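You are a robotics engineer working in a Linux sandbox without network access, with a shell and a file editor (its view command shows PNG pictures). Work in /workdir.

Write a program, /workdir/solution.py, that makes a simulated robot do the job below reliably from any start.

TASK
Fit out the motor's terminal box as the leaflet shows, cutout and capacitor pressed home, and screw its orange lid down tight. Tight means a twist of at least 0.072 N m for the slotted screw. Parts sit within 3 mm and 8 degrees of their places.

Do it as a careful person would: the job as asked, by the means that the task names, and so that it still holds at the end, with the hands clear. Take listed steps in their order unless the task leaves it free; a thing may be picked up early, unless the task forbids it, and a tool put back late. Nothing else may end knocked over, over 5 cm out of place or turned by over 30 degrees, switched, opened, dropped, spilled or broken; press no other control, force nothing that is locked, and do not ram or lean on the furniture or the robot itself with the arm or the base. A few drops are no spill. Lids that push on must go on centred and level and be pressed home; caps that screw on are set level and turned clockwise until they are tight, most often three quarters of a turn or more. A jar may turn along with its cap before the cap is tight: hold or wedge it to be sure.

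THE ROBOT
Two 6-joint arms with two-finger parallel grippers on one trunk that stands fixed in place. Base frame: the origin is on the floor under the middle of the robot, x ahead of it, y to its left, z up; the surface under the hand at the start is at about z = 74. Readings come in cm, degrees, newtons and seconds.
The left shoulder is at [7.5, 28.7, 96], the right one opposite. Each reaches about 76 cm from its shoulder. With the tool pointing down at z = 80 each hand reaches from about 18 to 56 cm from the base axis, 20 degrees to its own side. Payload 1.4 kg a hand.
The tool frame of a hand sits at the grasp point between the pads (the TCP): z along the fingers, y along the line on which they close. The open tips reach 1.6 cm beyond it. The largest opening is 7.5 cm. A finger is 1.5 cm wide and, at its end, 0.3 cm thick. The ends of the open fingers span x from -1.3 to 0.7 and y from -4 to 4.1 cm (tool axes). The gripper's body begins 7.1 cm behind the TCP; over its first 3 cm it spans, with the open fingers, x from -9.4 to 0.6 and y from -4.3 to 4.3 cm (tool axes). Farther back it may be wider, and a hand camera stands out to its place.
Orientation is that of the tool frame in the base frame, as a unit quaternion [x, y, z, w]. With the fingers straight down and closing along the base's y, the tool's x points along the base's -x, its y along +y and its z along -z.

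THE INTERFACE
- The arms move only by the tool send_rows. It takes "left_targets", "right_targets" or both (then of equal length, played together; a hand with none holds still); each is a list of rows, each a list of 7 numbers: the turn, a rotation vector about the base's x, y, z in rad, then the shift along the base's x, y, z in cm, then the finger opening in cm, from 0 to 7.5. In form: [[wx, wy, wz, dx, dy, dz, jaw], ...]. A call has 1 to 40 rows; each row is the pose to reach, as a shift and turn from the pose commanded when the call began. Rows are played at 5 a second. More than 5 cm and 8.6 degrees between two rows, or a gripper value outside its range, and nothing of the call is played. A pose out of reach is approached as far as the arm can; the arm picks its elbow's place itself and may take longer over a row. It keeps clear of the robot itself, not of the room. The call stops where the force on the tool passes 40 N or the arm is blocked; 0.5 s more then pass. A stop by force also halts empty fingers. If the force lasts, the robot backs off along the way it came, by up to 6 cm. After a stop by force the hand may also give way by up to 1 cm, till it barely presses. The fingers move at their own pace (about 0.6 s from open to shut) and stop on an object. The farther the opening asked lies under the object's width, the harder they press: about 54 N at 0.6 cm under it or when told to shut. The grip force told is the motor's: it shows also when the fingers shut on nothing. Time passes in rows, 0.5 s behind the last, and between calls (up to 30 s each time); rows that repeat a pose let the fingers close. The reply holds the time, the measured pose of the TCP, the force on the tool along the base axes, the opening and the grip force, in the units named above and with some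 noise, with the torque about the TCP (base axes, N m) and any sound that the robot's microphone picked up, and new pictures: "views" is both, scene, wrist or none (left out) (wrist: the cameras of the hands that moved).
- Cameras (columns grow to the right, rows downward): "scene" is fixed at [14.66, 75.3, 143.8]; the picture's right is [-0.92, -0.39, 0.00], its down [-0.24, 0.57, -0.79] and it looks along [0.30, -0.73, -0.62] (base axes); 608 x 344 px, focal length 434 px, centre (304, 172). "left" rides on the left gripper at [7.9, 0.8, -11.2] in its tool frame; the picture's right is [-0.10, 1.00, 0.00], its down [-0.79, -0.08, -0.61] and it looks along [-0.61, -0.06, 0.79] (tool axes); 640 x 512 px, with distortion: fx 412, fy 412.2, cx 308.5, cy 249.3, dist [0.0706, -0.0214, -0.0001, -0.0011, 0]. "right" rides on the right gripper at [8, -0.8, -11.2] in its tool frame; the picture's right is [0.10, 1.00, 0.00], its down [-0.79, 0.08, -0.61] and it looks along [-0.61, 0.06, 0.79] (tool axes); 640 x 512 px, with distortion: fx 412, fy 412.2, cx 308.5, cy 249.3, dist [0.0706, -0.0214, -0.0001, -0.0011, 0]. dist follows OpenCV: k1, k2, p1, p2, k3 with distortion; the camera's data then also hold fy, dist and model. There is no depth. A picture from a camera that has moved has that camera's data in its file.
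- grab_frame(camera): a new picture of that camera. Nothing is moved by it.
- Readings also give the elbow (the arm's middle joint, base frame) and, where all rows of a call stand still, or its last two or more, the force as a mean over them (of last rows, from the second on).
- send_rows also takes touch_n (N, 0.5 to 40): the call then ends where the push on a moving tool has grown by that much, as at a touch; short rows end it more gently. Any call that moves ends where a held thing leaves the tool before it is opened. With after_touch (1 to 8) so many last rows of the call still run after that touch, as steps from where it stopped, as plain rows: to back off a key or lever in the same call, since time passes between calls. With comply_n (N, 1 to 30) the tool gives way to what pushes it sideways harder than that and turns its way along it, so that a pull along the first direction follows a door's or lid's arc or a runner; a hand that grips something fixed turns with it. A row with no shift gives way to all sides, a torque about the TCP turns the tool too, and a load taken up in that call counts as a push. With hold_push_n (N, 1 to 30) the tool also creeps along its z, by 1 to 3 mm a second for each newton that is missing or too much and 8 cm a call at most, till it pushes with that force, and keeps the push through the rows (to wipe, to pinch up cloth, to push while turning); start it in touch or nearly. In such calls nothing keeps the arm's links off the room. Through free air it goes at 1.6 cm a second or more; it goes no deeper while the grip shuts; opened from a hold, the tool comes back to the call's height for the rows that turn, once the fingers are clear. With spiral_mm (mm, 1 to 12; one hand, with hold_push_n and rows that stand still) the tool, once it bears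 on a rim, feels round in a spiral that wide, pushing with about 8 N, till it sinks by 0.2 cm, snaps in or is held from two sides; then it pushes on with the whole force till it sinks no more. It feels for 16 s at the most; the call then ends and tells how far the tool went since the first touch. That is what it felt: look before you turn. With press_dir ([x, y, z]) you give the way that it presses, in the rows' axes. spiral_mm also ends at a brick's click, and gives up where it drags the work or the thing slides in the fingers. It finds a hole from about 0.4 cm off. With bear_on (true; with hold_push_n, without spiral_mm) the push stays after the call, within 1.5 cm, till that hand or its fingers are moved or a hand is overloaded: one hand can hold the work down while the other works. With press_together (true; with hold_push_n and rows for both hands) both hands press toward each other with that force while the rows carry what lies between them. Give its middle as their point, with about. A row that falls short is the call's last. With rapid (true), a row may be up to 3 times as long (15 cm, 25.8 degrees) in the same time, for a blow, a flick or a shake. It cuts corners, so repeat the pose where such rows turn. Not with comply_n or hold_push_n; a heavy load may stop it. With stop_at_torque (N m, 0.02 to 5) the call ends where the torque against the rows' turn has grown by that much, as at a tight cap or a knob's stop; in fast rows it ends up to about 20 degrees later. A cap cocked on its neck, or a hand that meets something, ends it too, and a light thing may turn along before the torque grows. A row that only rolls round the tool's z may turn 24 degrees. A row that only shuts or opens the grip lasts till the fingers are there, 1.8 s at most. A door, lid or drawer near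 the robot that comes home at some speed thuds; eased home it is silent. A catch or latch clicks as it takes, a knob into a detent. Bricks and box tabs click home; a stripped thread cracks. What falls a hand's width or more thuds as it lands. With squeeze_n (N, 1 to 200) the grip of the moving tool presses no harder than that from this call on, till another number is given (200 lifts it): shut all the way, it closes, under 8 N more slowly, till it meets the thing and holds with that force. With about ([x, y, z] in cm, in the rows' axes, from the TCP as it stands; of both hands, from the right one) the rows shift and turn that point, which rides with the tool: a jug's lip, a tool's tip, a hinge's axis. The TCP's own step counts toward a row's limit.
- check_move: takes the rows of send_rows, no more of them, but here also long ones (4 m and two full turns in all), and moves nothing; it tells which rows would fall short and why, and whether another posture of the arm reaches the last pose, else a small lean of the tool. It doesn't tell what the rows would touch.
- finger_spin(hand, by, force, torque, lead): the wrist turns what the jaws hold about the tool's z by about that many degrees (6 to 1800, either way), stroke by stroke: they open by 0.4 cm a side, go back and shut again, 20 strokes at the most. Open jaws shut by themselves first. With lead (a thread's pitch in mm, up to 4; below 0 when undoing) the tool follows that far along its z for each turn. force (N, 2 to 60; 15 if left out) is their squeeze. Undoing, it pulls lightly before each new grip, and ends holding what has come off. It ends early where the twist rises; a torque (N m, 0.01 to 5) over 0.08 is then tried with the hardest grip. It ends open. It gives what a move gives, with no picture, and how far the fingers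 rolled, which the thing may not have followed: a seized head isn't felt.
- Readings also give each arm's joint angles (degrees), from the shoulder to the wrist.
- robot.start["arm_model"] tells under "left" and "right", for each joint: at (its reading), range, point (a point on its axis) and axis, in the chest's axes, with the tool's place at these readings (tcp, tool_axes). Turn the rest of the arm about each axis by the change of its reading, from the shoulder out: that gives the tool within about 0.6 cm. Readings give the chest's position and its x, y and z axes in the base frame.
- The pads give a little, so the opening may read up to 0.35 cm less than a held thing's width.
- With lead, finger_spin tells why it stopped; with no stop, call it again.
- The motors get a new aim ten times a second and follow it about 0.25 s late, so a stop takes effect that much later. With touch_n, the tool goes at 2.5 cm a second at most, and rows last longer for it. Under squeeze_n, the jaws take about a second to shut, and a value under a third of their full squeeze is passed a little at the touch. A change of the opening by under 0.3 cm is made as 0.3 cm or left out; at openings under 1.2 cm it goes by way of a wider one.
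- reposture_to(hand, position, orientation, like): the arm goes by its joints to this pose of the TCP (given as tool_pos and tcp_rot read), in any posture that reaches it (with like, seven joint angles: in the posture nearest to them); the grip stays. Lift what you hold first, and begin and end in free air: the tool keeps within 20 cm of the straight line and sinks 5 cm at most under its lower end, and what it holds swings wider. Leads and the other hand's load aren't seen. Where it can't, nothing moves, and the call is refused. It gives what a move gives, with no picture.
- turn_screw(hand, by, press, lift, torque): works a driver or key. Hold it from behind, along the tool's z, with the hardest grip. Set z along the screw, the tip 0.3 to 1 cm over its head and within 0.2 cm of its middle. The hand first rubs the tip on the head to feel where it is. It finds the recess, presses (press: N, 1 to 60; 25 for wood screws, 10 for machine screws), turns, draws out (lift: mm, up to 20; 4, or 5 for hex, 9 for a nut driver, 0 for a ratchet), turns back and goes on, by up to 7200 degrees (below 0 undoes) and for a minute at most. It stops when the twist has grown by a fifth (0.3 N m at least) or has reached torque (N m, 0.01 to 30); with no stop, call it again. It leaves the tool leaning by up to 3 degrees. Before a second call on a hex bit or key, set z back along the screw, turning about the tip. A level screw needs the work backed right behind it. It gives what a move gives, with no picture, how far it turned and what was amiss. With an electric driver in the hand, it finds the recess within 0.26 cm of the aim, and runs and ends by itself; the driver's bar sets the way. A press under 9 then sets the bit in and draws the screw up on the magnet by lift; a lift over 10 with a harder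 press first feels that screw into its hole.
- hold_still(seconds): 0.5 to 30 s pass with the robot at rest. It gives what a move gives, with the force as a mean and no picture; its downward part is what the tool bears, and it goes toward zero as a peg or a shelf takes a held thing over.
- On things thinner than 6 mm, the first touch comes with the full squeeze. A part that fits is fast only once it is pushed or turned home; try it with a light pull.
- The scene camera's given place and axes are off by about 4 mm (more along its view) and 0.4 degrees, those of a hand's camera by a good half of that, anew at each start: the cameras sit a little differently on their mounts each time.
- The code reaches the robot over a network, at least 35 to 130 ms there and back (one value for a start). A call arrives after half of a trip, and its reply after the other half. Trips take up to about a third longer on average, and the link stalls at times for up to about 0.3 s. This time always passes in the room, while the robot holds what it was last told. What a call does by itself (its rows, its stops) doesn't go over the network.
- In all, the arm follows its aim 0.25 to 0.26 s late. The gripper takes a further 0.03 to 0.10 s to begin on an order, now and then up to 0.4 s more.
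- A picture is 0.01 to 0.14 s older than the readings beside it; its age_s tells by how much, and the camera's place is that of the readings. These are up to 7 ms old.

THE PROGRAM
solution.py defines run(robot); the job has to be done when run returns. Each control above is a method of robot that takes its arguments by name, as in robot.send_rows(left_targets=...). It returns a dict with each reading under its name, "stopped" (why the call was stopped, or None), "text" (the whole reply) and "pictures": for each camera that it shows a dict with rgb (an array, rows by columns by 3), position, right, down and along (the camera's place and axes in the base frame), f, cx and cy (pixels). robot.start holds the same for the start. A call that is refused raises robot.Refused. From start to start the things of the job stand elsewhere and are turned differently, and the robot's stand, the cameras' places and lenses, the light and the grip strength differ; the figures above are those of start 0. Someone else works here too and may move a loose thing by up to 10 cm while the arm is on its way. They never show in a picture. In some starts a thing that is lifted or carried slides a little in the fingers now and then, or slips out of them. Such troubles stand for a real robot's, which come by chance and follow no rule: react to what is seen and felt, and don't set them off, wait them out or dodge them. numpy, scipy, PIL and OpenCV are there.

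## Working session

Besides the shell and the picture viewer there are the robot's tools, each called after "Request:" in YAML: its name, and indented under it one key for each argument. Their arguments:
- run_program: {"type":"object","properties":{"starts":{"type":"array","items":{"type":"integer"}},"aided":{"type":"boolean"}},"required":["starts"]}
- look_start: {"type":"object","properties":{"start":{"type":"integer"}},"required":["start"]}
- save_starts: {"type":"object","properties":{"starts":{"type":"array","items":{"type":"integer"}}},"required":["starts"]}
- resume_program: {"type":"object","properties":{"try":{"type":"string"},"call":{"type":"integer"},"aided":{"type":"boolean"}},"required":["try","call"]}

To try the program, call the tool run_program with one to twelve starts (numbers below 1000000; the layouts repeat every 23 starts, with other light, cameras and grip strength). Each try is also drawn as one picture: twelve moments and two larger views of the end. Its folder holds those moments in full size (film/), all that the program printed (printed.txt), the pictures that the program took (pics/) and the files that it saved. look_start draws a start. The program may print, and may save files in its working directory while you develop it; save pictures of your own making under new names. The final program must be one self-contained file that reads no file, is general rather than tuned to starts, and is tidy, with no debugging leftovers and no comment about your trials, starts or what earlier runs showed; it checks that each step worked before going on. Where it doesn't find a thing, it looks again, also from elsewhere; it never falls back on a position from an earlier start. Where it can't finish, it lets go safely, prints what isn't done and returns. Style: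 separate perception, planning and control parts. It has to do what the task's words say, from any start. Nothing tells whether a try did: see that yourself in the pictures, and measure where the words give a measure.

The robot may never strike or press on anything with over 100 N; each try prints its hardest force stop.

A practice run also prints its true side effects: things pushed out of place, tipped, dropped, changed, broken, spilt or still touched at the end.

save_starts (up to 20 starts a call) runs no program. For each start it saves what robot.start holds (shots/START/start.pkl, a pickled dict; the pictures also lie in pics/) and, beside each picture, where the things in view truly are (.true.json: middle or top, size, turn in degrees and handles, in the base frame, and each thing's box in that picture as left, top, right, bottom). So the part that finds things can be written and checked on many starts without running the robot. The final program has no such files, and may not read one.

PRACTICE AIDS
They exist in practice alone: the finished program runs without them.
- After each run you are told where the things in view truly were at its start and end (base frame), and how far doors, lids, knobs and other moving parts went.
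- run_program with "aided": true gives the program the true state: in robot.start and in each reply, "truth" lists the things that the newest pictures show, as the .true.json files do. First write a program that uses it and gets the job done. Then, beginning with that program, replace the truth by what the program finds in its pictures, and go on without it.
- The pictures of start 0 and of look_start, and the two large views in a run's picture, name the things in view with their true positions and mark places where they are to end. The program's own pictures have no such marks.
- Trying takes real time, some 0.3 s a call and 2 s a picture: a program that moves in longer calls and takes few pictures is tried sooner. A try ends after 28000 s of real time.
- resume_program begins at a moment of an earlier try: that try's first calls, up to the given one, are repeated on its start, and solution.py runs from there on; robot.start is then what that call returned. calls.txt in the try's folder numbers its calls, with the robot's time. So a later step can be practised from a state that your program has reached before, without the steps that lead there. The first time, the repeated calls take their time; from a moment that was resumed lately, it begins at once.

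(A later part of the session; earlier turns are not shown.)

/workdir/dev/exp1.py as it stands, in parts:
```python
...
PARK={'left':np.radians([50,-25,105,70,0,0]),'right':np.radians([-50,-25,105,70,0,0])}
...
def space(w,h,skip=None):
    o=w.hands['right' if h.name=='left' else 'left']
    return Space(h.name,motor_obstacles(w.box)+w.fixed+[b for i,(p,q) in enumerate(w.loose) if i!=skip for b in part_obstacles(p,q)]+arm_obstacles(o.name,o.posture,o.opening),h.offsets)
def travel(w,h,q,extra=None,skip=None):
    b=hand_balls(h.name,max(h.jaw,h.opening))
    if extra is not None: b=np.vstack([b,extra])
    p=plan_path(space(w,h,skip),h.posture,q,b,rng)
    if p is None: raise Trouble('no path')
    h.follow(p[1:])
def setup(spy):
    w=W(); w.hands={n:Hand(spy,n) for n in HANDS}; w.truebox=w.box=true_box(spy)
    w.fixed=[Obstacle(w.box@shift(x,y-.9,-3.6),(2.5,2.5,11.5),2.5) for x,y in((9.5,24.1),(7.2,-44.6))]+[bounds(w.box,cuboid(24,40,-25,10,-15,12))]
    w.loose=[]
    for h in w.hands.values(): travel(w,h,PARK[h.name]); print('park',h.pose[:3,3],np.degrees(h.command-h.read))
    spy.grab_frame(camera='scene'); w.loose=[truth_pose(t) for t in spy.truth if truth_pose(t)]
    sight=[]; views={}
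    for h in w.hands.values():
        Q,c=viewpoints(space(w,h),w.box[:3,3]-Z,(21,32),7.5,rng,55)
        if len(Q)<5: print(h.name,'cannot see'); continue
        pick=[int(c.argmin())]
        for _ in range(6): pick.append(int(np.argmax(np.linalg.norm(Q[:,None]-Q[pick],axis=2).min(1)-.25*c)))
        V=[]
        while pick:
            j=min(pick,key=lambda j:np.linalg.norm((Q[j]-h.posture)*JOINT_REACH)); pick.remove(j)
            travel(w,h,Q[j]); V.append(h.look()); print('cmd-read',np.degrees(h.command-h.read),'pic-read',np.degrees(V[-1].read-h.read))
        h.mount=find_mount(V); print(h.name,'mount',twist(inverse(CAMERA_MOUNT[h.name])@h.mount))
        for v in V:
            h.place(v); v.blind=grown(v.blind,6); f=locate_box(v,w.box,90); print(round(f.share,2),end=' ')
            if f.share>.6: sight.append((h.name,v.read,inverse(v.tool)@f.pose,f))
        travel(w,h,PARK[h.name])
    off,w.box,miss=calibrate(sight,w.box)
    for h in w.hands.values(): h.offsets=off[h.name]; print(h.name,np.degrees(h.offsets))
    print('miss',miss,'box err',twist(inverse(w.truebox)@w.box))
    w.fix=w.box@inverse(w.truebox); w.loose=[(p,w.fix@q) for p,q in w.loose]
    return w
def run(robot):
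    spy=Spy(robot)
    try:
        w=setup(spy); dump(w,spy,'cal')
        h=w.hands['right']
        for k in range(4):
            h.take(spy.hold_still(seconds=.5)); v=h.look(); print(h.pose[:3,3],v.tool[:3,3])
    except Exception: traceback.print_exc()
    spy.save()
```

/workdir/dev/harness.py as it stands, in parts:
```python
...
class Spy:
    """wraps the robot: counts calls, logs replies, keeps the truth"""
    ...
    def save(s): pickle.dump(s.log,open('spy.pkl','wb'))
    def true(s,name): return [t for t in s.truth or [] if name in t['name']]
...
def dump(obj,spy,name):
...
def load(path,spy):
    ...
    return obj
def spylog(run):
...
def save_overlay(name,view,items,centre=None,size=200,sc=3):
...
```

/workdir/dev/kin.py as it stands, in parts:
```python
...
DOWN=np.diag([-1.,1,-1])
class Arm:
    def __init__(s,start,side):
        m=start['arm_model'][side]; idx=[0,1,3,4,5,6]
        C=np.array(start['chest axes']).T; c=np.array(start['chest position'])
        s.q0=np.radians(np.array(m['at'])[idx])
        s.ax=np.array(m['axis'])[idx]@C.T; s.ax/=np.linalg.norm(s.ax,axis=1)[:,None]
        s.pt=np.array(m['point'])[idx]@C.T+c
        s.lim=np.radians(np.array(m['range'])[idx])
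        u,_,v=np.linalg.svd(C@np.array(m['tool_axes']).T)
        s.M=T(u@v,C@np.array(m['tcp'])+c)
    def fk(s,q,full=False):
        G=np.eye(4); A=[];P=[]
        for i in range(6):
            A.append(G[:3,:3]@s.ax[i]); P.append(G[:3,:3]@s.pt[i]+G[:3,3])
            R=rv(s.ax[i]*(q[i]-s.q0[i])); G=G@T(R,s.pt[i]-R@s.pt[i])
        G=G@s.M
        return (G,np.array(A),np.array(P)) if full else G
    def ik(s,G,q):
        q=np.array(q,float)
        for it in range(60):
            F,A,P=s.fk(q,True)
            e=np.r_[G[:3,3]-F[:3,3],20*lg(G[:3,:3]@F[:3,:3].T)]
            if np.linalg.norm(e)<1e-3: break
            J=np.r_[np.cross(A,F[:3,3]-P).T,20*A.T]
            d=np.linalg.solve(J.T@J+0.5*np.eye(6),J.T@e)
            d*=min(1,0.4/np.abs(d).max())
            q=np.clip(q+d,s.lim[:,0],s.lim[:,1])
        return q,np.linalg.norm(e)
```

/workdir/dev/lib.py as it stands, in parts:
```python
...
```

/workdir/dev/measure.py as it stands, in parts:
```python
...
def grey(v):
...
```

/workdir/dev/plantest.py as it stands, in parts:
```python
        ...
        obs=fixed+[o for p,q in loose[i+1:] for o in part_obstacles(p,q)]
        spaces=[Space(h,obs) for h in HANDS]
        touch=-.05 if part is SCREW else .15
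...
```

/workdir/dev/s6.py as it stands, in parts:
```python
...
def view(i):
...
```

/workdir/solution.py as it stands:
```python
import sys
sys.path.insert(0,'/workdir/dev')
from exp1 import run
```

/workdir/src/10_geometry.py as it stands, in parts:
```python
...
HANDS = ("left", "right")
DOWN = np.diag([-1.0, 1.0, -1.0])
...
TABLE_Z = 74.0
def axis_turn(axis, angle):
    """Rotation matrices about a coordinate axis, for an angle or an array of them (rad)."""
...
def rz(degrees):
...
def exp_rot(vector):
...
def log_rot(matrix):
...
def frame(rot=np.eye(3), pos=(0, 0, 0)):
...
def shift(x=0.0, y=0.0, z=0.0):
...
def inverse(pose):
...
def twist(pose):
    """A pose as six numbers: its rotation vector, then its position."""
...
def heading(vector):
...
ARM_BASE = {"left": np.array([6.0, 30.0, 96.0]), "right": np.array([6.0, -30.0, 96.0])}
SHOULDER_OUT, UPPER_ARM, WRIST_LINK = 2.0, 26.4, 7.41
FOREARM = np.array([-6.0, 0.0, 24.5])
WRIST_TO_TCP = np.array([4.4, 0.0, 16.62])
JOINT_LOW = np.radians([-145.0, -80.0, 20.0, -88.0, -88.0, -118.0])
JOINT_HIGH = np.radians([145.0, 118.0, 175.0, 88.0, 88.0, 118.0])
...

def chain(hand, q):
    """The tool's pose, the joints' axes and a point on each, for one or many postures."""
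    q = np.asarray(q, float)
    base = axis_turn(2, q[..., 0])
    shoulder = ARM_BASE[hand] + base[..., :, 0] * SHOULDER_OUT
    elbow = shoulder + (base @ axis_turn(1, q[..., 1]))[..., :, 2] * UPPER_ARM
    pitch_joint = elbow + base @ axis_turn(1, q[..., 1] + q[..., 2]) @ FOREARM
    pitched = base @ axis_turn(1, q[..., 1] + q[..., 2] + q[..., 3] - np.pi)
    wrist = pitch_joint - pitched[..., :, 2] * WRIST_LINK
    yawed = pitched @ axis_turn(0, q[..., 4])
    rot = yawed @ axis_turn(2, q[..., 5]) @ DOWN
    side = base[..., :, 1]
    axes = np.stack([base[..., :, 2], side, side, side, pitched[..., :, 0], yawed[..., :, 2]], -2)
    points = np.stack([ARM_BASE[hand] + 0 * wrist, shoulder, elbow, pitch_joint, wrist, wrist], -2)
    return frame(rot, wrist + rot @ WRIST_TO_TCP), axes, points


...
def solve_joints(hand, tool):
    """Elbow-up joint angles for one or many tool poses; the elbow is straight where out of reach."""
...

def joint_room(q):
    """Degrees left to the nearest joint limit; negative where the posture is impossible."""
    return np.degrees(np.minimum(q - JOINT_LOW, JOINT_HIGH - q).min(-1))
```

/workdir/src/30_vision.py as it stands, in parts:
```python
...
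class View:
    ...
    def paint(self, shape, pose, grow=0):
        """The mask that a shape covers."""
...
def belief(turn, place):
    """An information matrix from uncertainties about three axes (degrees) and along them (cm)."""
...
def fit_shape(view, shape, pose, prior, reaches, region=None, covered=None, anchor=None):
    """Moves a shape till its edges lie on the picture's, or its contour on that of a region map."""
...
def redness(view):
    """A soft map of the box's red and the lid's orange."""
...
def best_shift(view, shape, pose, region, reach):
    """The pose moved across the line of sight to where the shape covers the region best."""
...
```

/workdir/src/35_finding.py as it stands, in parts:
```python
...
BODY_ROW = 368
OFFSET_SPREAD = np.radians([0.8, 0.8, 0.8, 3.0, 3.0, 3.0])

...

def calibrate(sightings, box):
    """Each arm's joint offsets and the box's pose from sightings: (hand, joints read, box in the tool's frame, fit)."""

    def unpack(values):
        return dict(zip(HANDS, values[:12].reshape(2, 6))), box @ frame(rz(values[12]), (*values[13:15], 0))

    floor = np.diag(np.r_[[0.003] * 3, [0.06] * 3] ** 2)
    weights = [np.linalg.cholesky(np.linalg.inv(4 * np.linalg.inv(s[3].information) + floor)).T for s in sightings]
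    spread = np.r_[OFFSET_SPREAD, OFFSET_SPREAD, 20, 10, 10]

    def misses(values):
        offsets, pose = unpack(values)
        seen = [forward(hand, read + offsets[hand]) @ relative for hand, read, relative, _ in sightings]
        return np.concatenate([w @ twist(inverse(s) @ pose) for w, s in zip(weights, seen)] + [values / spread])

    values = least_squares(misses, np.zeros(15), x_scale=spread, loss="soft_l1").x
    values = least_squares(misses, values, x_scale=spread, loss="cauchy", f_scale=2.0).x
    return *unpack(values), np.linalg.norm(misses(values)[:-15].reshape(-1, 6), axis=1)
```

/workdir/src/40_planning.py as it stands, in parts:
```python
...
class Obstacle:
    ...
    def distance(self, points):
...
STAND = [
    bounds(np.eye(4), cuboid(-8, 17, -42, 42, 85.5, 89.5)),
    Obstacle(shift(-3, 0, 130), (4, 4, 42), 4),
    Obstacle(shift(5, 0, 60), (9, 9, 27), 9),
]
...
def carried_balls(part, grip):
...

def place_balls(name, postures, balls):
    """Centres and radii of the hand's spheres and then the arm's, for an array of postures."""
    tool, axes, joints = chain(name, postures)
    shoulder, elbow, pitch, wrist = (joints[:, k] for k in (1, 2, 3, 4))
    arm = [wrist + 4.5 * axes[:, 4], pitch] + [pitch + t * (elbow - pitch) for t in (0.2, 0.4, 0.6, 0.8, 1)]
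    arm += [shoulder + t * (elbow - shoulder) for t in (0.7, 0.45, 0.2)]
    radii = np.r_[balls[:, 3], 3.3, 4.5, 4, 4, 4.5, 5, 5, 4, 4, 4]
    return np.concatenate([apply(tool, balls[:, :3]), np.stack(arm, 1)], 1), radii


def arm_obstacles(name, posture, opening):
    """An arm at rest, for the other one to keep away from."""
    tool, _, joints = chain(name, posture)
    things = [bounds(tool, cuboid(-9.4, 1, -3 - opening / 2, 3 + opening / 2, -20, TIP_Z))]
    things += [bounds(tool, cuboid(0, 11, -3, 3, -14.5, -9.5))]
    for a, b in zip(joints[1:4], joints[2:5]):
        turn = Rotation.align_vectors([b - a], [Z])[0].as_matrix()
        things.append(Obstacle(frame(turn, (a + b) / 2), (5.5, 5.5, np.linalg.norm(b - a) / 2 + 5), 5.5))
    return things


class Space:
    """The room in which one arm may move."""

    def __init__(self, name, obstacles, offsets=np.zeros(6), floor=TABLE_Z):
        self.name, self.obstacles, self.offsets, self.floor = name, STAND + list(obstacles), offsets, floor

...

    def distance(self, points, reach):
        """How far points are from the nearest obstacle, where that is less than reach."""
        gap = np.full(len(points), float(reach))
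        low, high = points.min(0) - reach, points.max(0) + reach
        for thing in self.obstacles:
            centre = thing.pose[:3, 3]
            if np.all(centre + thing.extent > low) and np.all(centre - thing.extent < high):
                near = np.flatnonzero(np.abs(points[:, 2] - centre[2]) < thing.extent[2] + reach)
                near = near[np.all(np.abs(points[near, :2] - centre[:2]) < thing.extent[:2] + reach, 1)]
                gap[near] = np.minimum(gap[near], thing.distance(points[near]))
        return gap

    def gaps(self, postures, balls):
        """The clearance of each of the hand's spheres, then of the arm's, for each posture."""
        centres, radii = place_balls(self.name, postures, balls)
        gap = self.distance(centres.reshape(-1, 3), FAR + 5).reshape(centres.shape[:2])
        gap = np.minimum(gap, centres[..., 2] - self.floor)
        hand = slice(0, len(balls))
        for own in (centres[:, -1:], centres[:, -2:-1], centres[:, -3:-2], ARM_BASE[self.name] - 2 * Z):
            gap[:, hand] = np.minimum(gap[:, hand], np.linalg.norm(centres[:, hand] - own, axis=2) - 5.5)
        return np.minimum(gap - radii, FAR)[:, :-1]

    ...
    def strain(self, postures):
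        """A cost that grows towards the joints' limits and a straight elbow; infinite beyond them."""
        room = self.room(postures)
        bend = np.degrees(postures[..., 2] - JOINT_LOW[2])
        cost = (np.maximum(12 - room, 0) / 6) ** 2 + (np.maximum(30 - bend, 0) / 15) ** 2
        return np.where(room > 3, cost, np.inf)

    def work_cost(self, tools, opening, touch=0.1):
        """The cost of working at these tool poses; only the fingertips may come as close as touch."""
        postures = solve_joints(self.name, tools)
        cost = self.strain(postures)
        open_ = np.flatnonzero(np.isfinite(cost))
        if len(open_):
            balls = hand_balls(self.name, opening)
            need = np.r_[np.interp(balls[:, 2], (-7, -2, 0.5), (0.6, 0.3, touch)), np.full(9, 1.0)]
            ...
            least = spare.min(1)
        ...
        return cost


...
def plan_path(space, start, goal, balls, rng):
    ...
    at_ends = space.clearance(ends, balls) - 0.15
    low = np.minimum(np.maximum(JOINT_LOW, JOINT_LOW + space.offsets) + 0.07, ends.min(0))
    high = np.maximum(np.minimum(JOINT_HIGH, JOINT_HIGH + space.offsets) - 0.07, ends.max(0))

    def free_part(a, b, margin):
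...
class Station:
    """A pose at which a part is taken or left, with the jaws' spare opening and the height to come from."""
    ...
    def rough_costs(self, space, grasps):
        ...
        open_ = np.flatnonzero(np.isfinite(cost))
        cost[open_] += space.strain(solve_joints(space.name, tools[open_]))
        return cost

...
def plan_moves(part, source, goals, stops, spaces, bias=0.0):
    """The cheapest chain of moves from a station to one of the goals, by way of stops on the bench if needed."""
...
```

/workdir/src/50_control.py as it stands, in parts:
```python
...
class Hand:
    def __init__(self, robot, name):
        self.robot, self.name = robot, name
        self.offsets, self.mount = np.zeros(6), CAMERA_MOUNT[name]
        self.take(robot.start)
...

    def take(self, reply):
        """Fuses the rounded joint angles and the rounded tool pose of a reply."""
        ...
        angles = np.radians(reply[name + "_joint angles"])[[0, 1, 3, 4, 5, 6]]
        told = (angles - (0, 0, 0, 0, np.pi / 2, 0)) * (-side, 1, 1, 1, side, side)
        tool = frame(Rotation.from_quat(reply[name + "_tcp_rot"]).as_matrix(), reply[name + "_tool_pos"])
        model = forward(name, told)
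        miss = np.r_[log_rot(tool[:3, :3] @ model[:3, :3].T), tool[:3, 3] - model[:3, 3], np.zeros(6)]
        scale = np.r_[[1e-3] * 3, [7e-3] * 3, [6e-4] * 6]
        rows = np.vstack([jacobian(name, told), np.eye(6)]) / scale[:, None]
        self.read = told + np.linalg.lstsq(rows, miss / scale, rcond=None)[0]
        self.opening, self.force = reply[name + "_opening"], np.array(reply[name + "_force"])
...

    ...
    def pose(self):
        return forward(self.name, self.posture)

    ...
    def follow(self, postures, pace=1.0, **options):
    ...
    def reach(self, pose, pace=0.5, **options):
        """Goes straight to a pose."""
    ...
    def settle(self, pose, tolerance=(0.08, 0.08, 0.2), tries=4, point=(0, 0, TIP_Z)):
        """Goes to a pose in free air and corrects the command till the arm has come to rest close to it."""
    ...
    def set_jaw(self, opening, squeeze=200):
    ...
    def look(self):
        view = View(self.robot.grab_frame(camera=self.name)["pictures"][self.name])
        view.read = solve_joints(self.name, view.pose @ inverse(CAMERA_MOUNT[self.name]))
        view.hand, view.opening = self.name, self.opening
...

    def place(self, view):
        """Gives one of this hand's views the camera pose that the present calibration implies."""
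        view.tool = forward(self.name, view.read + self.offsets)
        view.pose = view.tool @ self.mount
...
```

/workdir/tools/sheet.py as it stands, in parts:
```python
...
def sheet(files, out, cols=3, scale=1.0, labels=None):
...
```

```bash
cd /workdir; python3 - <<'E'
import re
s=open('src/10_geometry.py').read()
i=s.index('def chain(hand, q)'); j=s.index('def joint_room')
new='''class Arm:
    """An arm's model: the readings' own, or one corrected by a shift of the base and offsets of the joints."""

    def __init__(self, name, base_shift=np.zeros(3), offsets=np.zeros(6)):
        self.name, self.base, self.offsets = name, ARM_BASE[name] + base_shift, offsets

    def chain(self, q):
        """The tool's pose, the joints' axes and a point on each, for one or many postures."""
        q = np.asarray(q, float)
        base = axis_turn(2, q[..., 0])
        shoulder = self.base + base[..., :, 0] * SHOULDER_OUT
        elbow = shoulder + (base @ axis_turn(1, q[..., 1]))[..., :, 2] * UPPER_ARM
        pitch_joint = elbow + base @ axis_turn(1, q[..., 1] + q[..., 2]) @ FOREARM
        pitched = base @ axis_turn(1, q[..., 1] + q[..., 2] + q[..., 3] - np.pi)
        wrist = pitch_joint - pitched[..., :, 2] * WRIST_LINK
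        yawed = pitched @ axis_turn(0, q[..., 4])
        rot = yawed @ axis_turn(2, q[..., 5]) @ DOWN
        side = base[..., :, 1]
        axes = np.stack([base[..., :, 2], side, side, side, pitched[..., :, 0], yawed[..., :, 2]], -2)
        points = np.stack([self.base + 0 * wrist, shoulder, elbow, pitch_joint, wrist, wrist], -2)
        return frame(rot, wrist + rot @ WRIST_TO_TCP), axes, points

    def forward(self, q):
        return self.chain(q)[0]

    def jacobian(self, q):
        """Rows: the tool's turn (rad), then the TCP's shift (cm), for each joint."""
        tool, axes, points = self.chain(q)
        return np.vstack([axes.T, np.cross(axes, tool[:3, 3] - points).T])

    def solve(self, tool):
        """Elbow-up joint angles for one or many tool poses; the elbow is straight where out of reach."""
        rot = tool[..., :3, :3]
        wrist = tool[..., :3, 3] - rot @ WRIST_TO_TCP - self.base
        turn = np.arctan2(wrist[..., 1], wrist[..., 0])
        local = axis_turn(2, -turn) @ rot @ DOWN
        pitch = np.arctan2(local[..., 0, 2], local[..., 2, 2])
        out = np.hypot(wrist[..., 0], wrist[..., 1]) - SHOULDER_OUT + WRIST_LINK * np.sin(pitch)
        up = wrist[..., 2] + WRIST_LINK * np.cos(pitch)
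        fore = np.linalg.norm(FOREARM)
        bend = np.arccos(np.clip((out**2 + up**2 - UPPER_ARM**2 - fore**2) / (2 * UPPER_ARM * fore), -1, 1))
        shoulder = np.arctan2(out, up) - np.arctan2(fore * np.sin(bend), UPPER_ARM + fore * np.cos(bend))
        elbow = bend + np.arctan2(-FOREARM[0], FOREARM[2])
        yaw = -np.arcsin(np.clip(local[..., 1, 2], -1, 1))
        roll = np.arctan2(local[..., 1, 0], local[..., 1, 1])
        return np.stack([turn, shoulder, elbow, pitch + np.pi - shoulder - elbow, yaw, roll], -1)

    def limits(self):
        return JOINT_LOW + np.maximum(self.offsets, 0), JOINT_HIGH + np.minimum(self.offsets, 0)

    def room(self, q):
        """Degrees left to the nearest joint limit; negative where the posture is impossible."""
        low, high = self.limits()
        return np.degrees(np.minimum(q - low, high - q).min(-1))
'''
open('src/10_geometry.py','w').write(s[:i]+new)

s=open('src/40_planning.py').read()
s=s.replace('def place_balls(name, postures, balls)','def place_balls(arm, postures, balls)').replace('tool, axes, joints = chain(name, postures)','tool, axes, joints = arm.chain(postures)')
s=s.replace('''    arm = [wrist + 4.5''','''    links = [wrist + 4.5''').replace('    arm += [shoulder','    links += [shoulder').replace('np.stack(arm, 1)','np.stack(links, 1)')
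s=s.replace('def arm_obstacles(name, posture','def arm_obstacles(arm, posture').replace('chain(name, posture)','arm.chain(posture)')
i=s.index('    def __init__(self, name, obstacles'); j=s.index('    def distance(self, points, reach)')
s=s[:i]+'''    def __init__(self, arm, obstacles, floor=TABLE_Z):
        self.arm, self.name, self.obstacles, self.floor = arm, arm.name, STAND + list(obstacles), floor

'''+s[j:]
s=s.replace('place_balls(self.name,','place_balls(self.arm,').replace('ARM_BASE[self.name]','self.arm.base').replace('self.room(postures)','self.arm.room(postures)').replace('solve_joints(self.name, ','self.arm.solve(').replace('solve_joints(space.name, ','space.arm.solve(')
s=s.replace('''    low = np.minimum(np.maximum(JOINT_LOW, JOINT_LOW + space.offsets) + 0.07, ends.min(0))
    high = np.maximum(np.minimum(JOINT_HIGH, JOINT_HIGH + space.offsets) - 0.07, ends.max(0))
''','''    low, high = space.arm.limits()
    low, high = np.minimum(low + 0.07, ends.min(0)), np.maximum(high - 0.07, ends.max(0))
''')
open('src/40_planning.py','w').write(s)

s=open('src/50_control.py').read()
s=s.replace('self.offsets, self.mount = np.zeros(6), CAMERA_MOUNT[name]','self.told, self.arm, self.mount = Arm(name), Arm(name), CAMERA_MOUNT[name]')
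s=s.replace('told = (angles','joints = (angles').replace('forward(name, told)','self.told.forward(joints)').replace('jacobian(name, told)','self.told.jacobian(joints)').replace('self.read = told +','self.read = joints +')
s=s.replace('self.offsets','self.arm.offsets').replace('forward(self.name, self.posture)','self.arm.forward(self.posture)').replace('forward(self.name, view.read','self.arm.forward(view.read').replace('forward(self.name, ','self.told.forward(')
s=s.replace('solve_joints(self.name, view.pose','self.told.solve(view.pose').replace('solve_joints(self.name, ','self.arm.solve(')
open('src/50_control.py','w').write(s)

s=open('src/35_finding.py').read()
s=s[:s.index('def calibrate')]+'''def calibrate(sightings, box):
    """Both arms' models and the box's pose from sightings: (hand, joints read, box in the tool's frame, fit)."""
    ahead = Arm("left").solve(frame(DOWN, ARM_BASE["left"] + (30, 0, -10)))

    def corrected(name, values):
        plain = Arm(name)
        cancel = (plain.forward(ahead) - plain.forward(ahead + values[:6]))[:3, 3]
        return Arm(name, cancel + values[6:], values[:6])

    def unpack(values):
        arms = {name: corrected(name, v) for name, v in zip(HANDS, values[:18].reshape(2, 9))}
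        return arms, box @ frame(rz(values[18]), (*values[19:], 0))

    floor = np.diag(np.r_[[0.003] * 3, [0.08] * 3] ** 2)
    weights = [np.linalg.cholesky(np.linalg.inv(4 * np.linalg.inv(s[3].information) + floor)).T for s in sightings]
    spread = np.r_[ARM_SPREAD, ARM_SPREAD, 20, 10, 10]

    def misses(values):
        arms, pose = unpack(values)
        seen = [arms[hand].forward(read + arms[hand].offsets) @ relative for hand, read, relative, _ in sightings]
        return np.array([w @ twist(inverse(s) @ pose) for w, s in zip(weights, seen)])

    values, trust = np.zeros(len(spread)), np.ones((len(sightings), 1))
    for _ in range(4):
        values = least_squares(lambda v: np.r_[(trust * misses(v)).ravel(), v / spread], values, x_scale=spread).x
        miss = np.linalg.norm(misses(values), axis=1)
        trust = 1 / np.sqrt(1 + (miss[:, None] / 4) ** 4)
    return *unpack(values), miss
'''
s=s.replace('OFFSET_SPREAD = np.radians([0.8, 0.8, 0.8, 3.0, 3.0, 3.0])','ARM_SPREAD = np.r_[np.radians([0.6, 0.6, 0.6, 3.0, 3.0, 3.0]), 0.3, 0.3, 0.2]')
open('src/35_finding.py','w').write(s)

s=open('dev/exp1.py').read()
s=s.replace("Space(h.name,","Space(h.arm,").replace("arm_obstacles(o.name,o.posture,o.opening),h.offsets)","arm_obstacles(o.arm,o.posture,o.opening))")
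s=s.replace("h.offsets=off[h.name]; print(h.name,np.degrees(h.offsets))","h.arm=off[h.name]; print(h.name,np.degrees(h.arm.offsets),h.arm.base)")
s=s.replace("h.follow(p[1:])","h.follow(p[1:]+[p[-1]]*3)")
s=s.replace("; print('cmd-read',np.degrees(h.command-h.read),'pic-read',np.degrees(V[-1].read-h.read))","")
s=s.replace("""        h=w.hands['right']
        for k in range(4):
            h.take(spy.hold_still(seconds=.5)); v=h.look(); print(h.pose[:3,3],v.tool[:3,3])
""","")
open('dev/exp1.py','w').write(s)
s=open('dev/plantest.py').read().replace('Space(h,obs)','Space(Arm(h),obs)'); open('dev/plantest.py','w').write(s)
E
cat src/50_control.py | sed -n 10,60p
```

```text
class Hand:
    def __init__(self, robot, name):
        self.robot, self.name = robot, name
        self.told, self.arm, self.mount = Arm(name), Arm(name), CAMERA_MOUNT[name]
        self.take(robot.start)
        self.command, self.lead = self.read.copy(), np.zeros(6)
        self.jaw = float(np.clip(self.opening, 0, FULL_OPENING))

    def take(self, reply):
        """Fuses the rounded joint angles and the rounded tool pose of a reply."""
        name, side = self.name, 1 if self.name == "left" else -1
        angles = np.radians(reply[name + "_joint angles"])[[0, 1, 3, 4, 5, 6]]
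        joints = (angles - (0, 0, 0, 0, np.pi / 2, 0)) * (-side, 1, 1, 1, side, side)
        tool = frame(Rotation.from_quat(reply[name + "_tcp_rot"]).as_matrix(), reply[name + "_tool_pos"])
        model = self.told.forward(joints)
        miss = np.r_[log_rot(tool[:3, :3] @ model[:3, :3].T), tool[:3, 3] - model[:3, 3], np.zeros(6)]
        scale = np.r_[[1e-3] * 3, [7e-3] * 3, [6e-4] * 6]
        rows = np.vstack([self.told.jacobian(joints), np.eye(6)]) / scale[:, None]
        self.read = joints + np.linalg.lstsq(rows, miss / scale, rcond=None)[0]
        self.opening, self.force = reply[name + "_opening"], np.array(reply[name + "_force"])
        self.reply = reply

    @property
    def posture(self):
        return self.read + self.arm.offsets

    @property
    def pose(self):
        return self.arm.forward(self.posture)

    def send(self, commands, pace=1.0, **options):
        """Plays commands (joint angles as they are read), split into rows of a length the robot takes."""
        rows, last = [], self.command
        for command in commands:
            step = np.abs(command - last)
            probe = self.told.forward(last + (command - last) * np.linspace(0, 1, 9)[:, None])
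            length = np.linalg.norm(np.diff(probe[:, :3, 3], axis=0), axis=1).max() * 8 / 3.5
            turn = max(angle_between(probe[:-1], probe[1:]).max() * 8 / 7.0, np.degrees(step.max()) / 9.0)
            count = int(max(length, turn) / pace) + 1
            rows += [last + (command - last) * k / count for k in range(1, count + 1)]
            last = command
        for first in range(0, len(rows), 22):
            chunk = np.array(rows[first : first + 22])
            origin = self.told.forward(self.command)
            targets = [[*log_rot(t[:3, :3] @ origin[:3, :3].T), *(t[:3, 3] - origin[:3, 3]), self.jaw] for t in self.told.forward(chunk)]
            self.take(self.robot.send_rows(**{self.name + "_targets": np.array(targets).tolist()}, **options))
            self.command = chunk[-1]
            if self.reply["stopped"] or "out of reach" in self.reply["text"]:
                self.command, self.lead = self.read.copy(), np.zeros(6)
```

Request:
run_program:
  starts: [4,5]
  aided: true

```text
start 4: the program ran to its end; ended at 104 s after 41 calls; force stops 0; side effects: none; picture: runs/014_start4/film.png
truly, at the start (base frame, cm): terminal block middle [35.9, 6.1, 74.7], turned 180.0 degrees; cable grommet middle [33.9, -13.7, 74.9], turned -34.0 degrees; hooded box lid middle [53.6, -30.8, 75.7], turned -82.0 degrees; thermal cutout middle [61.4, 31.4, 74.9], turned 158.0 degrees; run capacitor middle [31.1, 30.4, 75.5], turned -16.0 degrees; slotted screw middle [33.1, -4.5, 74.3], turned -113.0 degrees; slotted screw middle [38.9, -8.4, 74.3], turned -95.0 degrees; slotted screw middle [33.6, -25.1, 74.4], turned 21.0 degrees; slotted screw middle [39.9, -4.0, 74.4], turned 22.0 degrees; open pump motor middle [50.5,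 -0.9, 81.3], turned -90.0 degrees; flat screwdriver middle [60.0, 23.2, 85.3], turned -86.0 degrees
truly, at the end (base frame, cm): terminal block middle [35.9, 6.1, 74.7], turned 180.0 degrees; cable grommet middle [33.9, -13.7, 74.9], turned -34.0 degrees; hooded box lid middle [53.6, -30.8, 75.7], turned -82.0 degrees; run capacitor middle [31.1, 30.4, 75.5], turned -16.0 degrees; slotted screw middle [38.9, -8.4, 74.3], turned -95.0 degrees; slotted screw middle [39.9, -4.0, 74.4], turned 22.0 degrees; blue wound pole middle [40.1, -45.0, 76.8], turned 0.0 degrees; yellow wound pole middle [40.1, -52.0, 76.8], turned 0.0 degrees; red wound pole middle [40.1, -59.0, 76.8], turned 0.0 degrees; blue wound pole middle [47.1, -45.0, 76.8], turned 0.0 degrees; yellow wound pole middle [47.1, -52.0, 76.8], turned 0.0 degrees; red wound pole middle [47.1, -59.0, 76.8], turned 0.0 degrees; cross screwdriver middle [57.7, -45.5, 84.8], turned -107.0 degrees
park [ 20.25  46.92 107.14] [ 0.03  0.01  0.13 -0.1   0.17  0.18]
park [ 20.16 -46.96 107.05] [-0.07 -0.01 -0.02 -0.09  0.23 -0.12]
left mount [-0.    0.    0.    0.06  0.06  0.09]
0.76 0.84 0.44 0.81 0.88 0.95 0.79 right mount [ 0.   -0.   -0.   -0.21  0.24  0.07]
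0.93 0.7 0.85 0.76 0.73 0.98 0.99 left [-0.2   1.14  0.02  5.61  0.96  0.21] [ 8.39 29.91 96.14]
right [-0.38  0.23  0.21  0.04  0.73 -2.92] [  6.31 -30.32  96.17]
miss [4.11 2.8  1.54 3.97 3.6  3.98 3.01 8.73 1.53 3.87 5.18 3.31 2.25] box err [ 0.    0.    0.    0.3  -0.17  0.  ]
CHECKPOINT cal call 41 t=103.8

start 5: the program ran to its end; ended at 92 s after 40 calls; force stops 0; side effects: none; picture: runs/014_start5/film.png
truly, at the start (base frame, cm): terminal block middle [35.5, -17.3, 74.7], turned -159.0 degrees; cable grommet middle [49.0, -6.3, 74.9], turned -123.0 degrees; hooded box lid middle [45.7, -57.1, 75.7], turned 133.0 degrees; thermal cutout middle [56.8, -13.1, 74.9], turned -96.0 degrees; run capacitor middle [65.8, -21.7, 75.5], turned -45.0 degrees; slotted screw middle [26.5, -22.7, 74.3], turned -160.0 degrees; slotted screw middle [52.9, -7.5, 74.4], turned -166.0 degrees; slotted screw middle [39.8, -22.7, 74.4], turned 125.0 degrees; slotted screw middle [39.1, -12.9, 74.4], turned -115.0 degrees; open pump motor middle [49.2, -29.3, 81.3], turned -135.0 degrees; cross screwdriver middle [22.7, -65.9, 84.8], turned -152.0 degrees; blue wound pole middle [10.7, -53.1, 76.8], turned -45.0 degrees; blue wound pole middle [15.7, -58.1, 76.8], turned -45.0 degrees; yellow wound pole middle [10.7, -63.0, 76.8], turned -45.0 degrees
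truly, at the end (base frame, cm): terminal block middle [35.5, -17.3, 74.7], turned -159.0 degrees; cable grommet middle [49.0, -6.3, 74.9], turned -123.0 degrees; hooded box lid middle [45.7, -57.1, 75.7], turned 133.0 degrees; thermal cutout middle [56.8, -13.1, 74.9], turned -96.0 degrees; run capacitor middle [65.8, -21.7, 75.5], turned -45.0 degrees; slotted screw middle [39.8, -22.7, 74.4], turned 125.0 degrees; cross screwdriver middle [22.7, -65.9, 84.8], turned -152.0 degrees; blue wound pole middle [10.7, -53.1, 76.8], turned -45.0 degrees; blue wound pole middle [15.7, -58.1, 76.8], turned -45.0 degrees; insulating disc middle [15.9, -72.5, 74.9], turned -135.0 degrees
park [ 20.12  46.96 107.12] [-0.12  0.12  0.02 -0.11 -0.1   0.11]
park [ 20.16 -46.93 107.11] [ 0.03  0.08  0.05 -0.14  0.02 -0.2 ]
left mount [ 0.    0.    0.    0.1  -0.   -0.33]
0.8 0.91 0.81 0.78 0.89 0.9 0.87 right mount [-0.    0.   -0.    0.05  0.05  0.05]
0.89 0.89 0.99 0.99 0.98 0.84 0.82 left [ 0.49  0.71 -0.18 -2.07 -1.98 -5.86] [ 5.2  29.9  96.27]
right [-0.15 -0.16  0.14 -2.35 -1.54  2.24] [  4.98 -29.34  96.22]
miss [1.36 4.76 1.09 2.06 2.59 3.13 2.12 2.43 2.75 2.32 1.91 0.85 3.27 3.71] box err [ 0.    0.   -0.01  0.06 -0.15  0.  ]
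CHECKPOINT cal call 40 t=92.2
```

```bash
cd /workdir; cat > dev/exp2.py <<'E'
from exp1 import *
from measure import grey
def turned_belief(rot,turn,place):
    K=np.kron(np.eye(2),rot); return K.T@belief(turn,place)@K
def refit(v,part,pose,reach=30):
    region=redness(v) if part is LID else grey(v)
    prior=turned_belief(pose[:3,:3],(.7,.7,15),(1,1,.2))
    g=best_shift(v,part.shape,pose,region,reach)
    r=fit_shape(v,part.shape,g,prior,(8,5,3),region,anchor=pose)
    return fit_shape(v,part.shape,r.pose,prior,(3,2,2),anchor=pose)
def inhand(v,part,grip):
    prior=turned_belief(grip[:3,:3],(.7,2,.7),(.15,.03,.15))
    f=fit_shape(v,part.shape,v.tool@grip,prior,(6,4,3,2))
    return inverse(v.tool)@f.pose,f
def tw(P): t=twist(P); return np.r_[np.degrees(t[:3]),t[3:]]
def pick(w,spy,i,mv):
    part,pose=w.loose[i]; h=w.hands[mv.hand]; h.jaw=min(7.5,mv.width+(2 if part is LID else 1.2)); h.lead=np.zeros(6)
    travel(w,h,h.arm.solve(shift(z=2.5)@pose@mv.tool))
    v=h.look(); f=refit(v,part,pose); print('refit',round(f.share,2),tw(inverse(pose)@f.pose),'dz',f.pose[2,3]-pose[2,3]); save_overlay(f'{spy.n}_pre',v,[(part.shape,f.pose)],f.pose[:3,3],400 if part is LID else 120,2 if part is LID else 5)
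    yaw=heading((f.pose[:3,:3]@pose[:3,:3].T)[:,0]); pose=frame(rz(yaw)@pose[:3,:3],f.pose[:3,3]); T=pose@mv.tool
    h.settle(shift(z=.8)@T,(.1,.1,.3),3)
    h.reach(shift(z=-.45 if part is SCREW else 0)@T); print('down',(h.pose-T)[:3,3],h.force)
    h.set_jaw(mv.width-.7); print('closed',h.opening,h.reply[h.name+'_gripper_force'],(h.pose-T)[:3,3])
    grip=inverse(h.pose)@pose; grip[1,3]=inverse(mv.tool)[1,3]; grip[:3,:3]=mv.tool[:3,:3].T
    h.reach(shift(z=2.5)@h.pose); h.follow([h.posture+0*h.lead][:0]+[h.command+h.arm.offsets-h.lead]*2)
    v=h.look(); g,f=inhand(v,part,grip); print('inhand',round(f.share,2),grip[:3,3],g[:3,3],np.degrees(log_rot(g[:3,:3]@grip[:3,:3].T)),h.opening,[(t['centre'],t['tilt'],t['yaw']) for t in spy.true(part.name.split()[-1]) if t['centre'][2]>75.8],(inverse(w.fix)@f.pose)[:3,3])
    save_overlay(f'{spy.n}_held',v,[(part.shape,f.pose)],f.pose[:3,3],400 if part is LID else 120,2 if part is LID else 5)
    return h,g
def run(robot):
    spy=Spy(robot)
    try:
        w=load('/workdir/runs/014_start4/cal.ck',spy)
        i=[k for k,(p,q) in enumerate(w.loose) if p is LID][0]
        sp=[space(w,h,i) for h in w.hands.values()]
        mv=plan_moves(LID,Station(w.loose[i][1],2,2.5),[Station(w.box@g,.5,2) for g in LID.seats],lambda:[],sp)[0]
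        h,g=pick(w,spy,i,mv); goal=mv.target.pose
        travel(w,h,h.arm.solve(shift(z=3.5)@goal@inverse(g)),carried_balls(LID,g),i)
        for z in (3.5,1.5):
            h.settle(shift(z=z)@goal@inverse(g),(.2,.2,.3),2)
            v=h.look(); g,fl=inhand(v,LID,g); cov=v.paint(LID.shape,fl.pose,3)
            f=fit_shape(v,BOX,w.box,belief(1,.5),(10,6,4,3,2),covered=cov); print('box',f.share,f.count,tw(inverse(w.box)@f.pose),'lid',fl.share,g[:3,3])
            save_overlay(f'{spy.n}_box',v,[(BOX,f.pose),(LID.shape,fl.pose)])
        goal=f.pose@inverse(w.box)@goal; T=goal@inverse(g)
        h.settle(shift(z=.4)@T,(.05,.05,.2),5); print((h.pose-T)[:3,3])
        h.reach(shift(z=-.4)@T); print('down',(h.pose-T)[:3,3],h.force)
        h.set_jaw(6.2); h.reach(shift(z=4)@h.pose); v=h.look(); print(spy.true('lid'),spy.true('motor'))
        fl=fit_shape(v,LID.shape,goal,belief(1,.5),(8,5,3,2)); print('lid after',fl.share,tw(inverse(goal)@fl.pose)); save_overlay(f'{spy.n}_lid',v,[(LID.shape,fl.pose)])
        w.loose[i]=(LID,w.box@inverse(f.pose)@fl.pose); travel(w,h,PARK[h.name]); dump(w,spy,'lid')
    except Exception: traceback.print_exc()
    spy.save()
E
sed -i 's/exp1/exp2/' solution.py
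```

```text
(no output)
```

Request:
resume_program:
  try: "014_start4"
  call: 41
  aided: true

```text
start 4: the program ran to its end; ended at 143 s after 26 calls; force stops 0; side effects: none; picture: runs/015_start4/film.png
truly, at the start (base frame, cm): terminal block middle [35.9, 6.1, 74.7], turned 180.0 degrees; cable grommet middle [33.9, -13.7, 74.9], turned -34.0 degrees; hooded box lid middle [53.6, -30.8, 75.7], turned -82.0 degrees; thermal cutout middle [61.4, 31.4, 74.9], turned 158.0 degrees; run capacitor middle [31.1, 30.4, 75.5], turned -16.0 degrees; slotted screw middle [33.1, -4.5, 74.3], turned -113.0 degrees; slotted screw middle [38.9, -8.4, 74.3], turned -95.0 degrees; slotted screw middle [33.6, -25.1, 74.4], turned 21.0 degrees; slotted screw middle [39.9, -4.0, 74.4], turned 22.0 degrees; open pump motor middle [50.5, -0.9, 81.3], turned -90.0 degrees; flat screwdriver middle [60.0, 23.2, 85.3], turned -86.0 degrees
truly, at the end (base frame, cm): terminal block middle [35.9, 6.1, 74.7], turned 180.0 degrees; cable grommet middle [33.9, -13.7, 74.9], turned -34.0 degrees; hooded box lid middle [50.5, 0.7, 89.9], turned 90.0 degrees; run capacitor middle [31.1, 30.4, 75.5], turned -16.0 degrees; slotted screw middle [33.1, -4.5, 74.3], turned -113.0 degrees; slotted screw middle [38.9, -8.4, 74.3], turned -95.0 degrees; slotted screw middle [39.9, -4.0, 74.4], turned 22.0 degrees; blue wound pole middle [40.1, -45.0, 76.8], turned 0.0 degrees; yellow wound pole middle [40.1, -52.0, 76.8], turned 0.0 degrees; red wound pole middle [40.1, -59.0, 76.8], turned 0.0 degrees; blue wound pole middle [47.1, -45.0, 76.8], turned 0.0 degrees; yellow wound pole middle [47.1, -52.0, 76.8], turned 0.0 degrees; red wound pole middle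 [47.1, -59.0, 76.8], turned 0.0 degrees; cross screwdriver middle [57.7, -45.5, 84.8], turned -107.0 degrees
refit 0.68 [-0.06 -0.39  0.13 -0.52  0.86  0.3 ] dz 0.30302711661308024
down [0.07 0.   0.32] [0.4 0.2 0.3]
closed 5.65 57.4 [0.11 0.03 0.25]
inhand 0.5 [ 1.03 -0.    2.43] [ 1.05 -0.03  2.38] [ 0.97  0.06 -1.05] 5.65 [([53.1, -30.8, 77.5], 1, -82.0)] [ 52.61 -30.16  76.22]
box 0.0 0 [-0.01 -0.01 -0.02 -0.05  0.    0.04] lid 0.5454545454545454 [ 1.01 -0.03  2.38]
box 0.8823529411764706 15 [ 0.   -0.26  0.14 -0.13  0.22 -0.05] lid 0.5694444444444444 [ 1.03 -0.03  2.36]
[0.03 0.03 0.46]
down [0.05 0.05 0.22] [ 0.  -0.2  0.7]
[{'name': 'hooded box lid', 'centre': [50.5, 0.7, 89.9], 'size': [12.8, 10.4, 3.4], 'yaw': 90.0, 'tilt': 0, 'foot_top_z': [88.2, 91.6]}] [{'name': 'open pump motor', 'centre': [50.5, -0.9, 81.3], 'size': [21.8, 13.0, 14.6], 'yaw': -90.0, 'tilt': 0, 'foot_top_z': [74.0, 88.6]}]
lid after 0.762589928057554 [-0.36 -1.05  0.22 -0.03  0.12  0.12]
CHECKPOINT lid call 67 t=143.2
```

```bash
cd /workdir; python3 - <<'E'
import sys,glob; sys.path.insert(0,'tools')
from sheet import sheet
import cv2
f=sorted(glob.glob('runs/015_start4/*.jpg')); print(f)
sheet([cv2.resize(cv2.imread(x),(640,512) if 'box' in x or '_lid' in x else (512,512)) for x in f],'tmp/a.png',3,.8,[x.split('/')[-1] for x in f])
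E
```

```text
['runs/015_start4/44_pre.jpg', 'runs/015_start4/50_held.jpg', 'runs/015_start4/54_box.jpg', 'runs/015_start4/57_box.jpg', 'runs/015_start4/65_lid.jpg']
```

View /workdir/tmp/a.png

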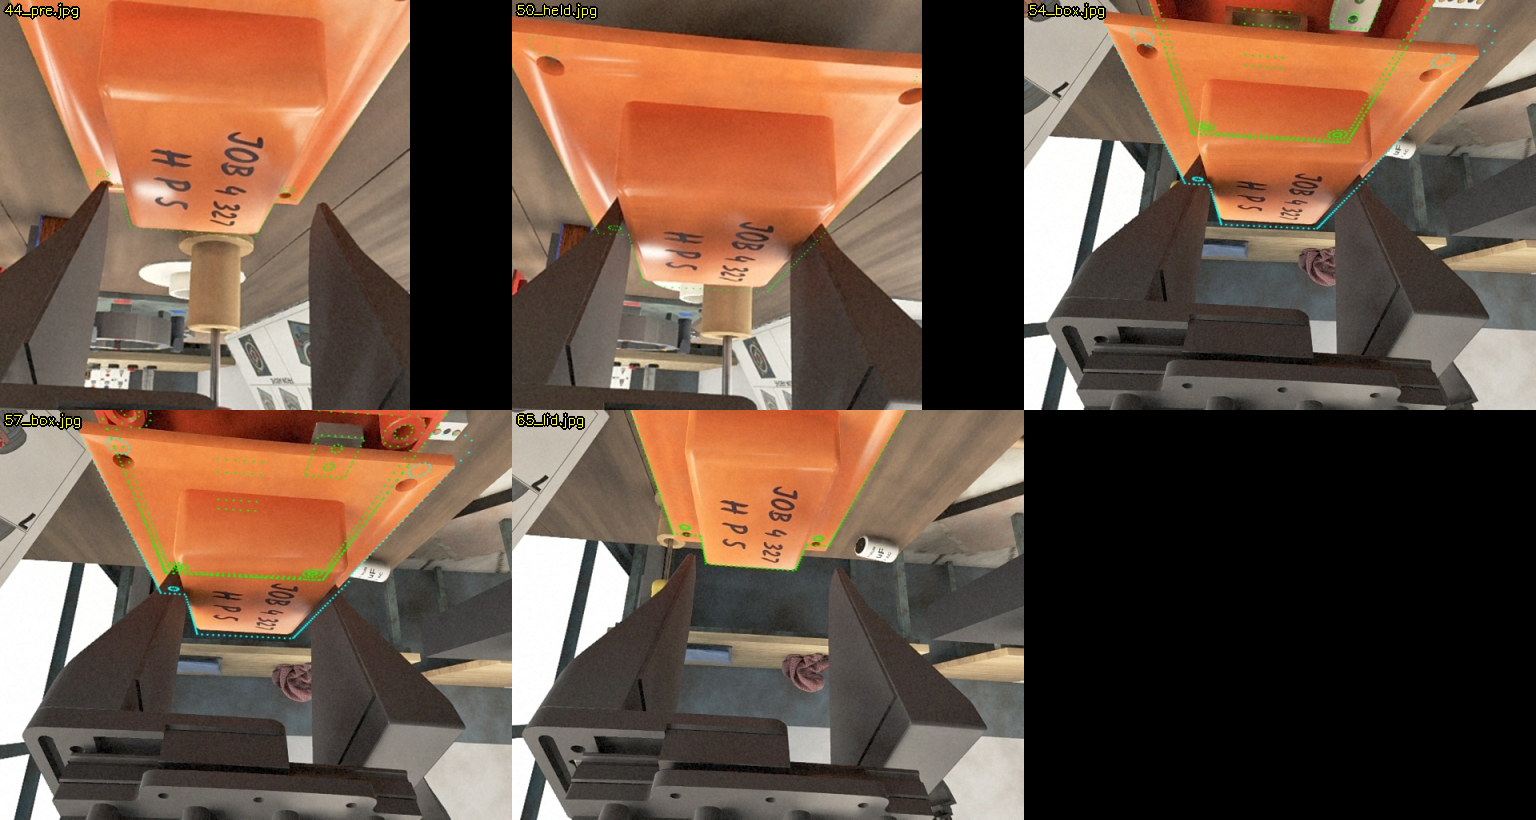

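```bash
cd /workdir; python3 - <<'E'
import sys; sys.path.insert(0,'dev')
from harness import *
L=spylog('015_start4'); w=load('runs/014_start4/cal.ck',None); h=w.hands['right']
C=h.told.forward(h.command)
for n,k,kw,r,tag in L:
    if k!='send_rows': continue
    row=np.array(kw['right_targets'][-1]); C0=C; C=frame(exp_rot(row[:3])@C[:3,:3],C[:3,3]+row[3:6]); h.take(r)
    P=h.told.forward(h.read)
    print(n,r['time'],len(kw['right_targets']),'step',row[3:6],'err',(P-C)[:3,3],'q',np.degrees(h.read-h.told.solve(C)),r['right_force'])
print(np.degrees(h.read))
E
```

```text
42 109.0 22 step [ 32.58  12.75 -22.32] err [-0.   -0.06  0.07] q [-0.21 -0.28  0.28 -0.24  0.38 -0.  ] [3.6, -0.4, 0.7]
43 111.6 10 step [ 0.76  4.18 -5.75] err [ 0.09 -0.09  0.17] q [-0.2  -0.03 -0.39  0.3   0.23  0.08] [-0.4, -1.4, 0.2]
45 112.8 2 step [-0.63  0.78 -1.4 ] err [ 0.08 -0.03  0.26] q [-0.14 -0.08 -0.56  0.68  0.25 -0.13] [0.8, 0.1, 1.4]
46 113.6 1 step [ 0.   0.  -0.8] err [0.07 0.   0.32] q [-0.09 -0.14 -0.59  0.81  0.23 -0.2 ] [0.4, 0.2, 0.3]
47 114.6 1 step [0. 0. 0.] err [0.11 0.03 0.25] q [ 0.02 -0.34  0.03 -0.07  0.01  0.2 ] [3.0, -0.4, 3.0]
48 115.6 2 step [0.09 0.03 2.75] err [-0.37 -0.05 -0.59] q [ 0.01  0.69  0.15  0.21 -0.01 -0.02] [3.8, -0.2, -2.8]
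49 116.6 2 step [0. 0. 0.] err [-0.36 -0.07 -0.64] q [-0.02  0.74  0.16  0.15  0.   -0.01] [0.0, -0.9, -1.5]
51 122.1 22 step [-5.3   9.53 19.03] err [-0.2  -0.26 -0.23] q [-0.25 -0.11  0.57  0.09 -0.11 -0.01] [2.2, 0.3, 0.8]
52 126.7 20 step [ 2.99 19.48 -3.87] err [ 0.05 -0.2  -0.19] q [-0.14  0.87 -1.41  1.   -0.25 -0.05] [-0.6, 0.0, -1.2]
53 127.5 1 step [-0.  0.  0.] err [ 0.05 -0.19 -0.19] q [-0.13  0.88 -1.42  1.   -0.25 -0.05] [-0.3, -0.6, -0.7]
55 128.7 2 step [ 0.03 -0.01 -2.02] err [-0.08 -0.18 -0.52] q [-0.07  0.35  0.36  0.06 -0.22 -0.11] [7.1, 3.2, 0.7]
56 129.5 1 step [0.05 0.13 0.36] err [-0.1  -0.25 -0.61] q [-0.05  0.53  0.11  0.37 -0.46 -0.09] [-3.9, -1.8, -2.3]
58 130.5 1 step [-0.12  0.25 -1.14] err [ 0.14 -0.14 -0.18] q [-0.18  0.97 -1.5   1.   -0.05  0.13] [0.9, -1.5, -0.3]
59 131.3 1 step [-0.15  0.   -0.13] err [ 0.2  -0.04 -0.17] q [-0.15  0.59 -0.71  0.18  0.04  0.2 ] [7.4, 2.8, 1.0]
60 132.2 1 step [-0.08 -0.06 -0.05] err [ 0.17  0.04 -0.21] q [-0.02  0.31 -0.08 -0.36 -0.06  0.18] [-6.0, -4.2, -3.1]
61 133.0 1 step [-0.   -0.08  0.02] err [ 0.2   0.03 -0.15] q [-0.03  0.07  0.25 -0.63 -0.1   0.28] [-1.3, -0.9, -0.8]
62 133.8 1 step [ 0.01  0.   -0.8 ] err [0.21 0.05 0.43] q [-0.05 -0.38 -0.11 -0.3  -0.    0.21] [0.0, -0.2, 0.7]
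63 134.7 1 step [0. 0. 0.] err [0.   0.01 0.12] q [ 0.02 -0.29  0.29 -0.18 -0.03  0.18] [1.0, 0.4, 0.2]
64 136.1 4 step [-0.19 -0.02  4.33] err [-0.02 -0.15  0.11] q [-0.11 -0.72  1.14 -0.41 -0.03  0.19] [-2.1, -0.3, -0.7]
66 141.4 22 step [-24.44 -46.57  13.21] err [ 0.05  0.12 -0.03] q [ 0.29  0.1  -0.06  0.18 -0.02  0.03] [-1.1, 0.5, -2.6]
67 143.2 6 step [-5.91 -0.42 -1.25] err [-0.    0.02 -0.01] q [ 0.01  0.02 -0.01  0.05  0.12  0.34] [0.3, 1.1, -2.9]
[-49.55 -25.62 105.07  70.17  -0.57   3.08]
```

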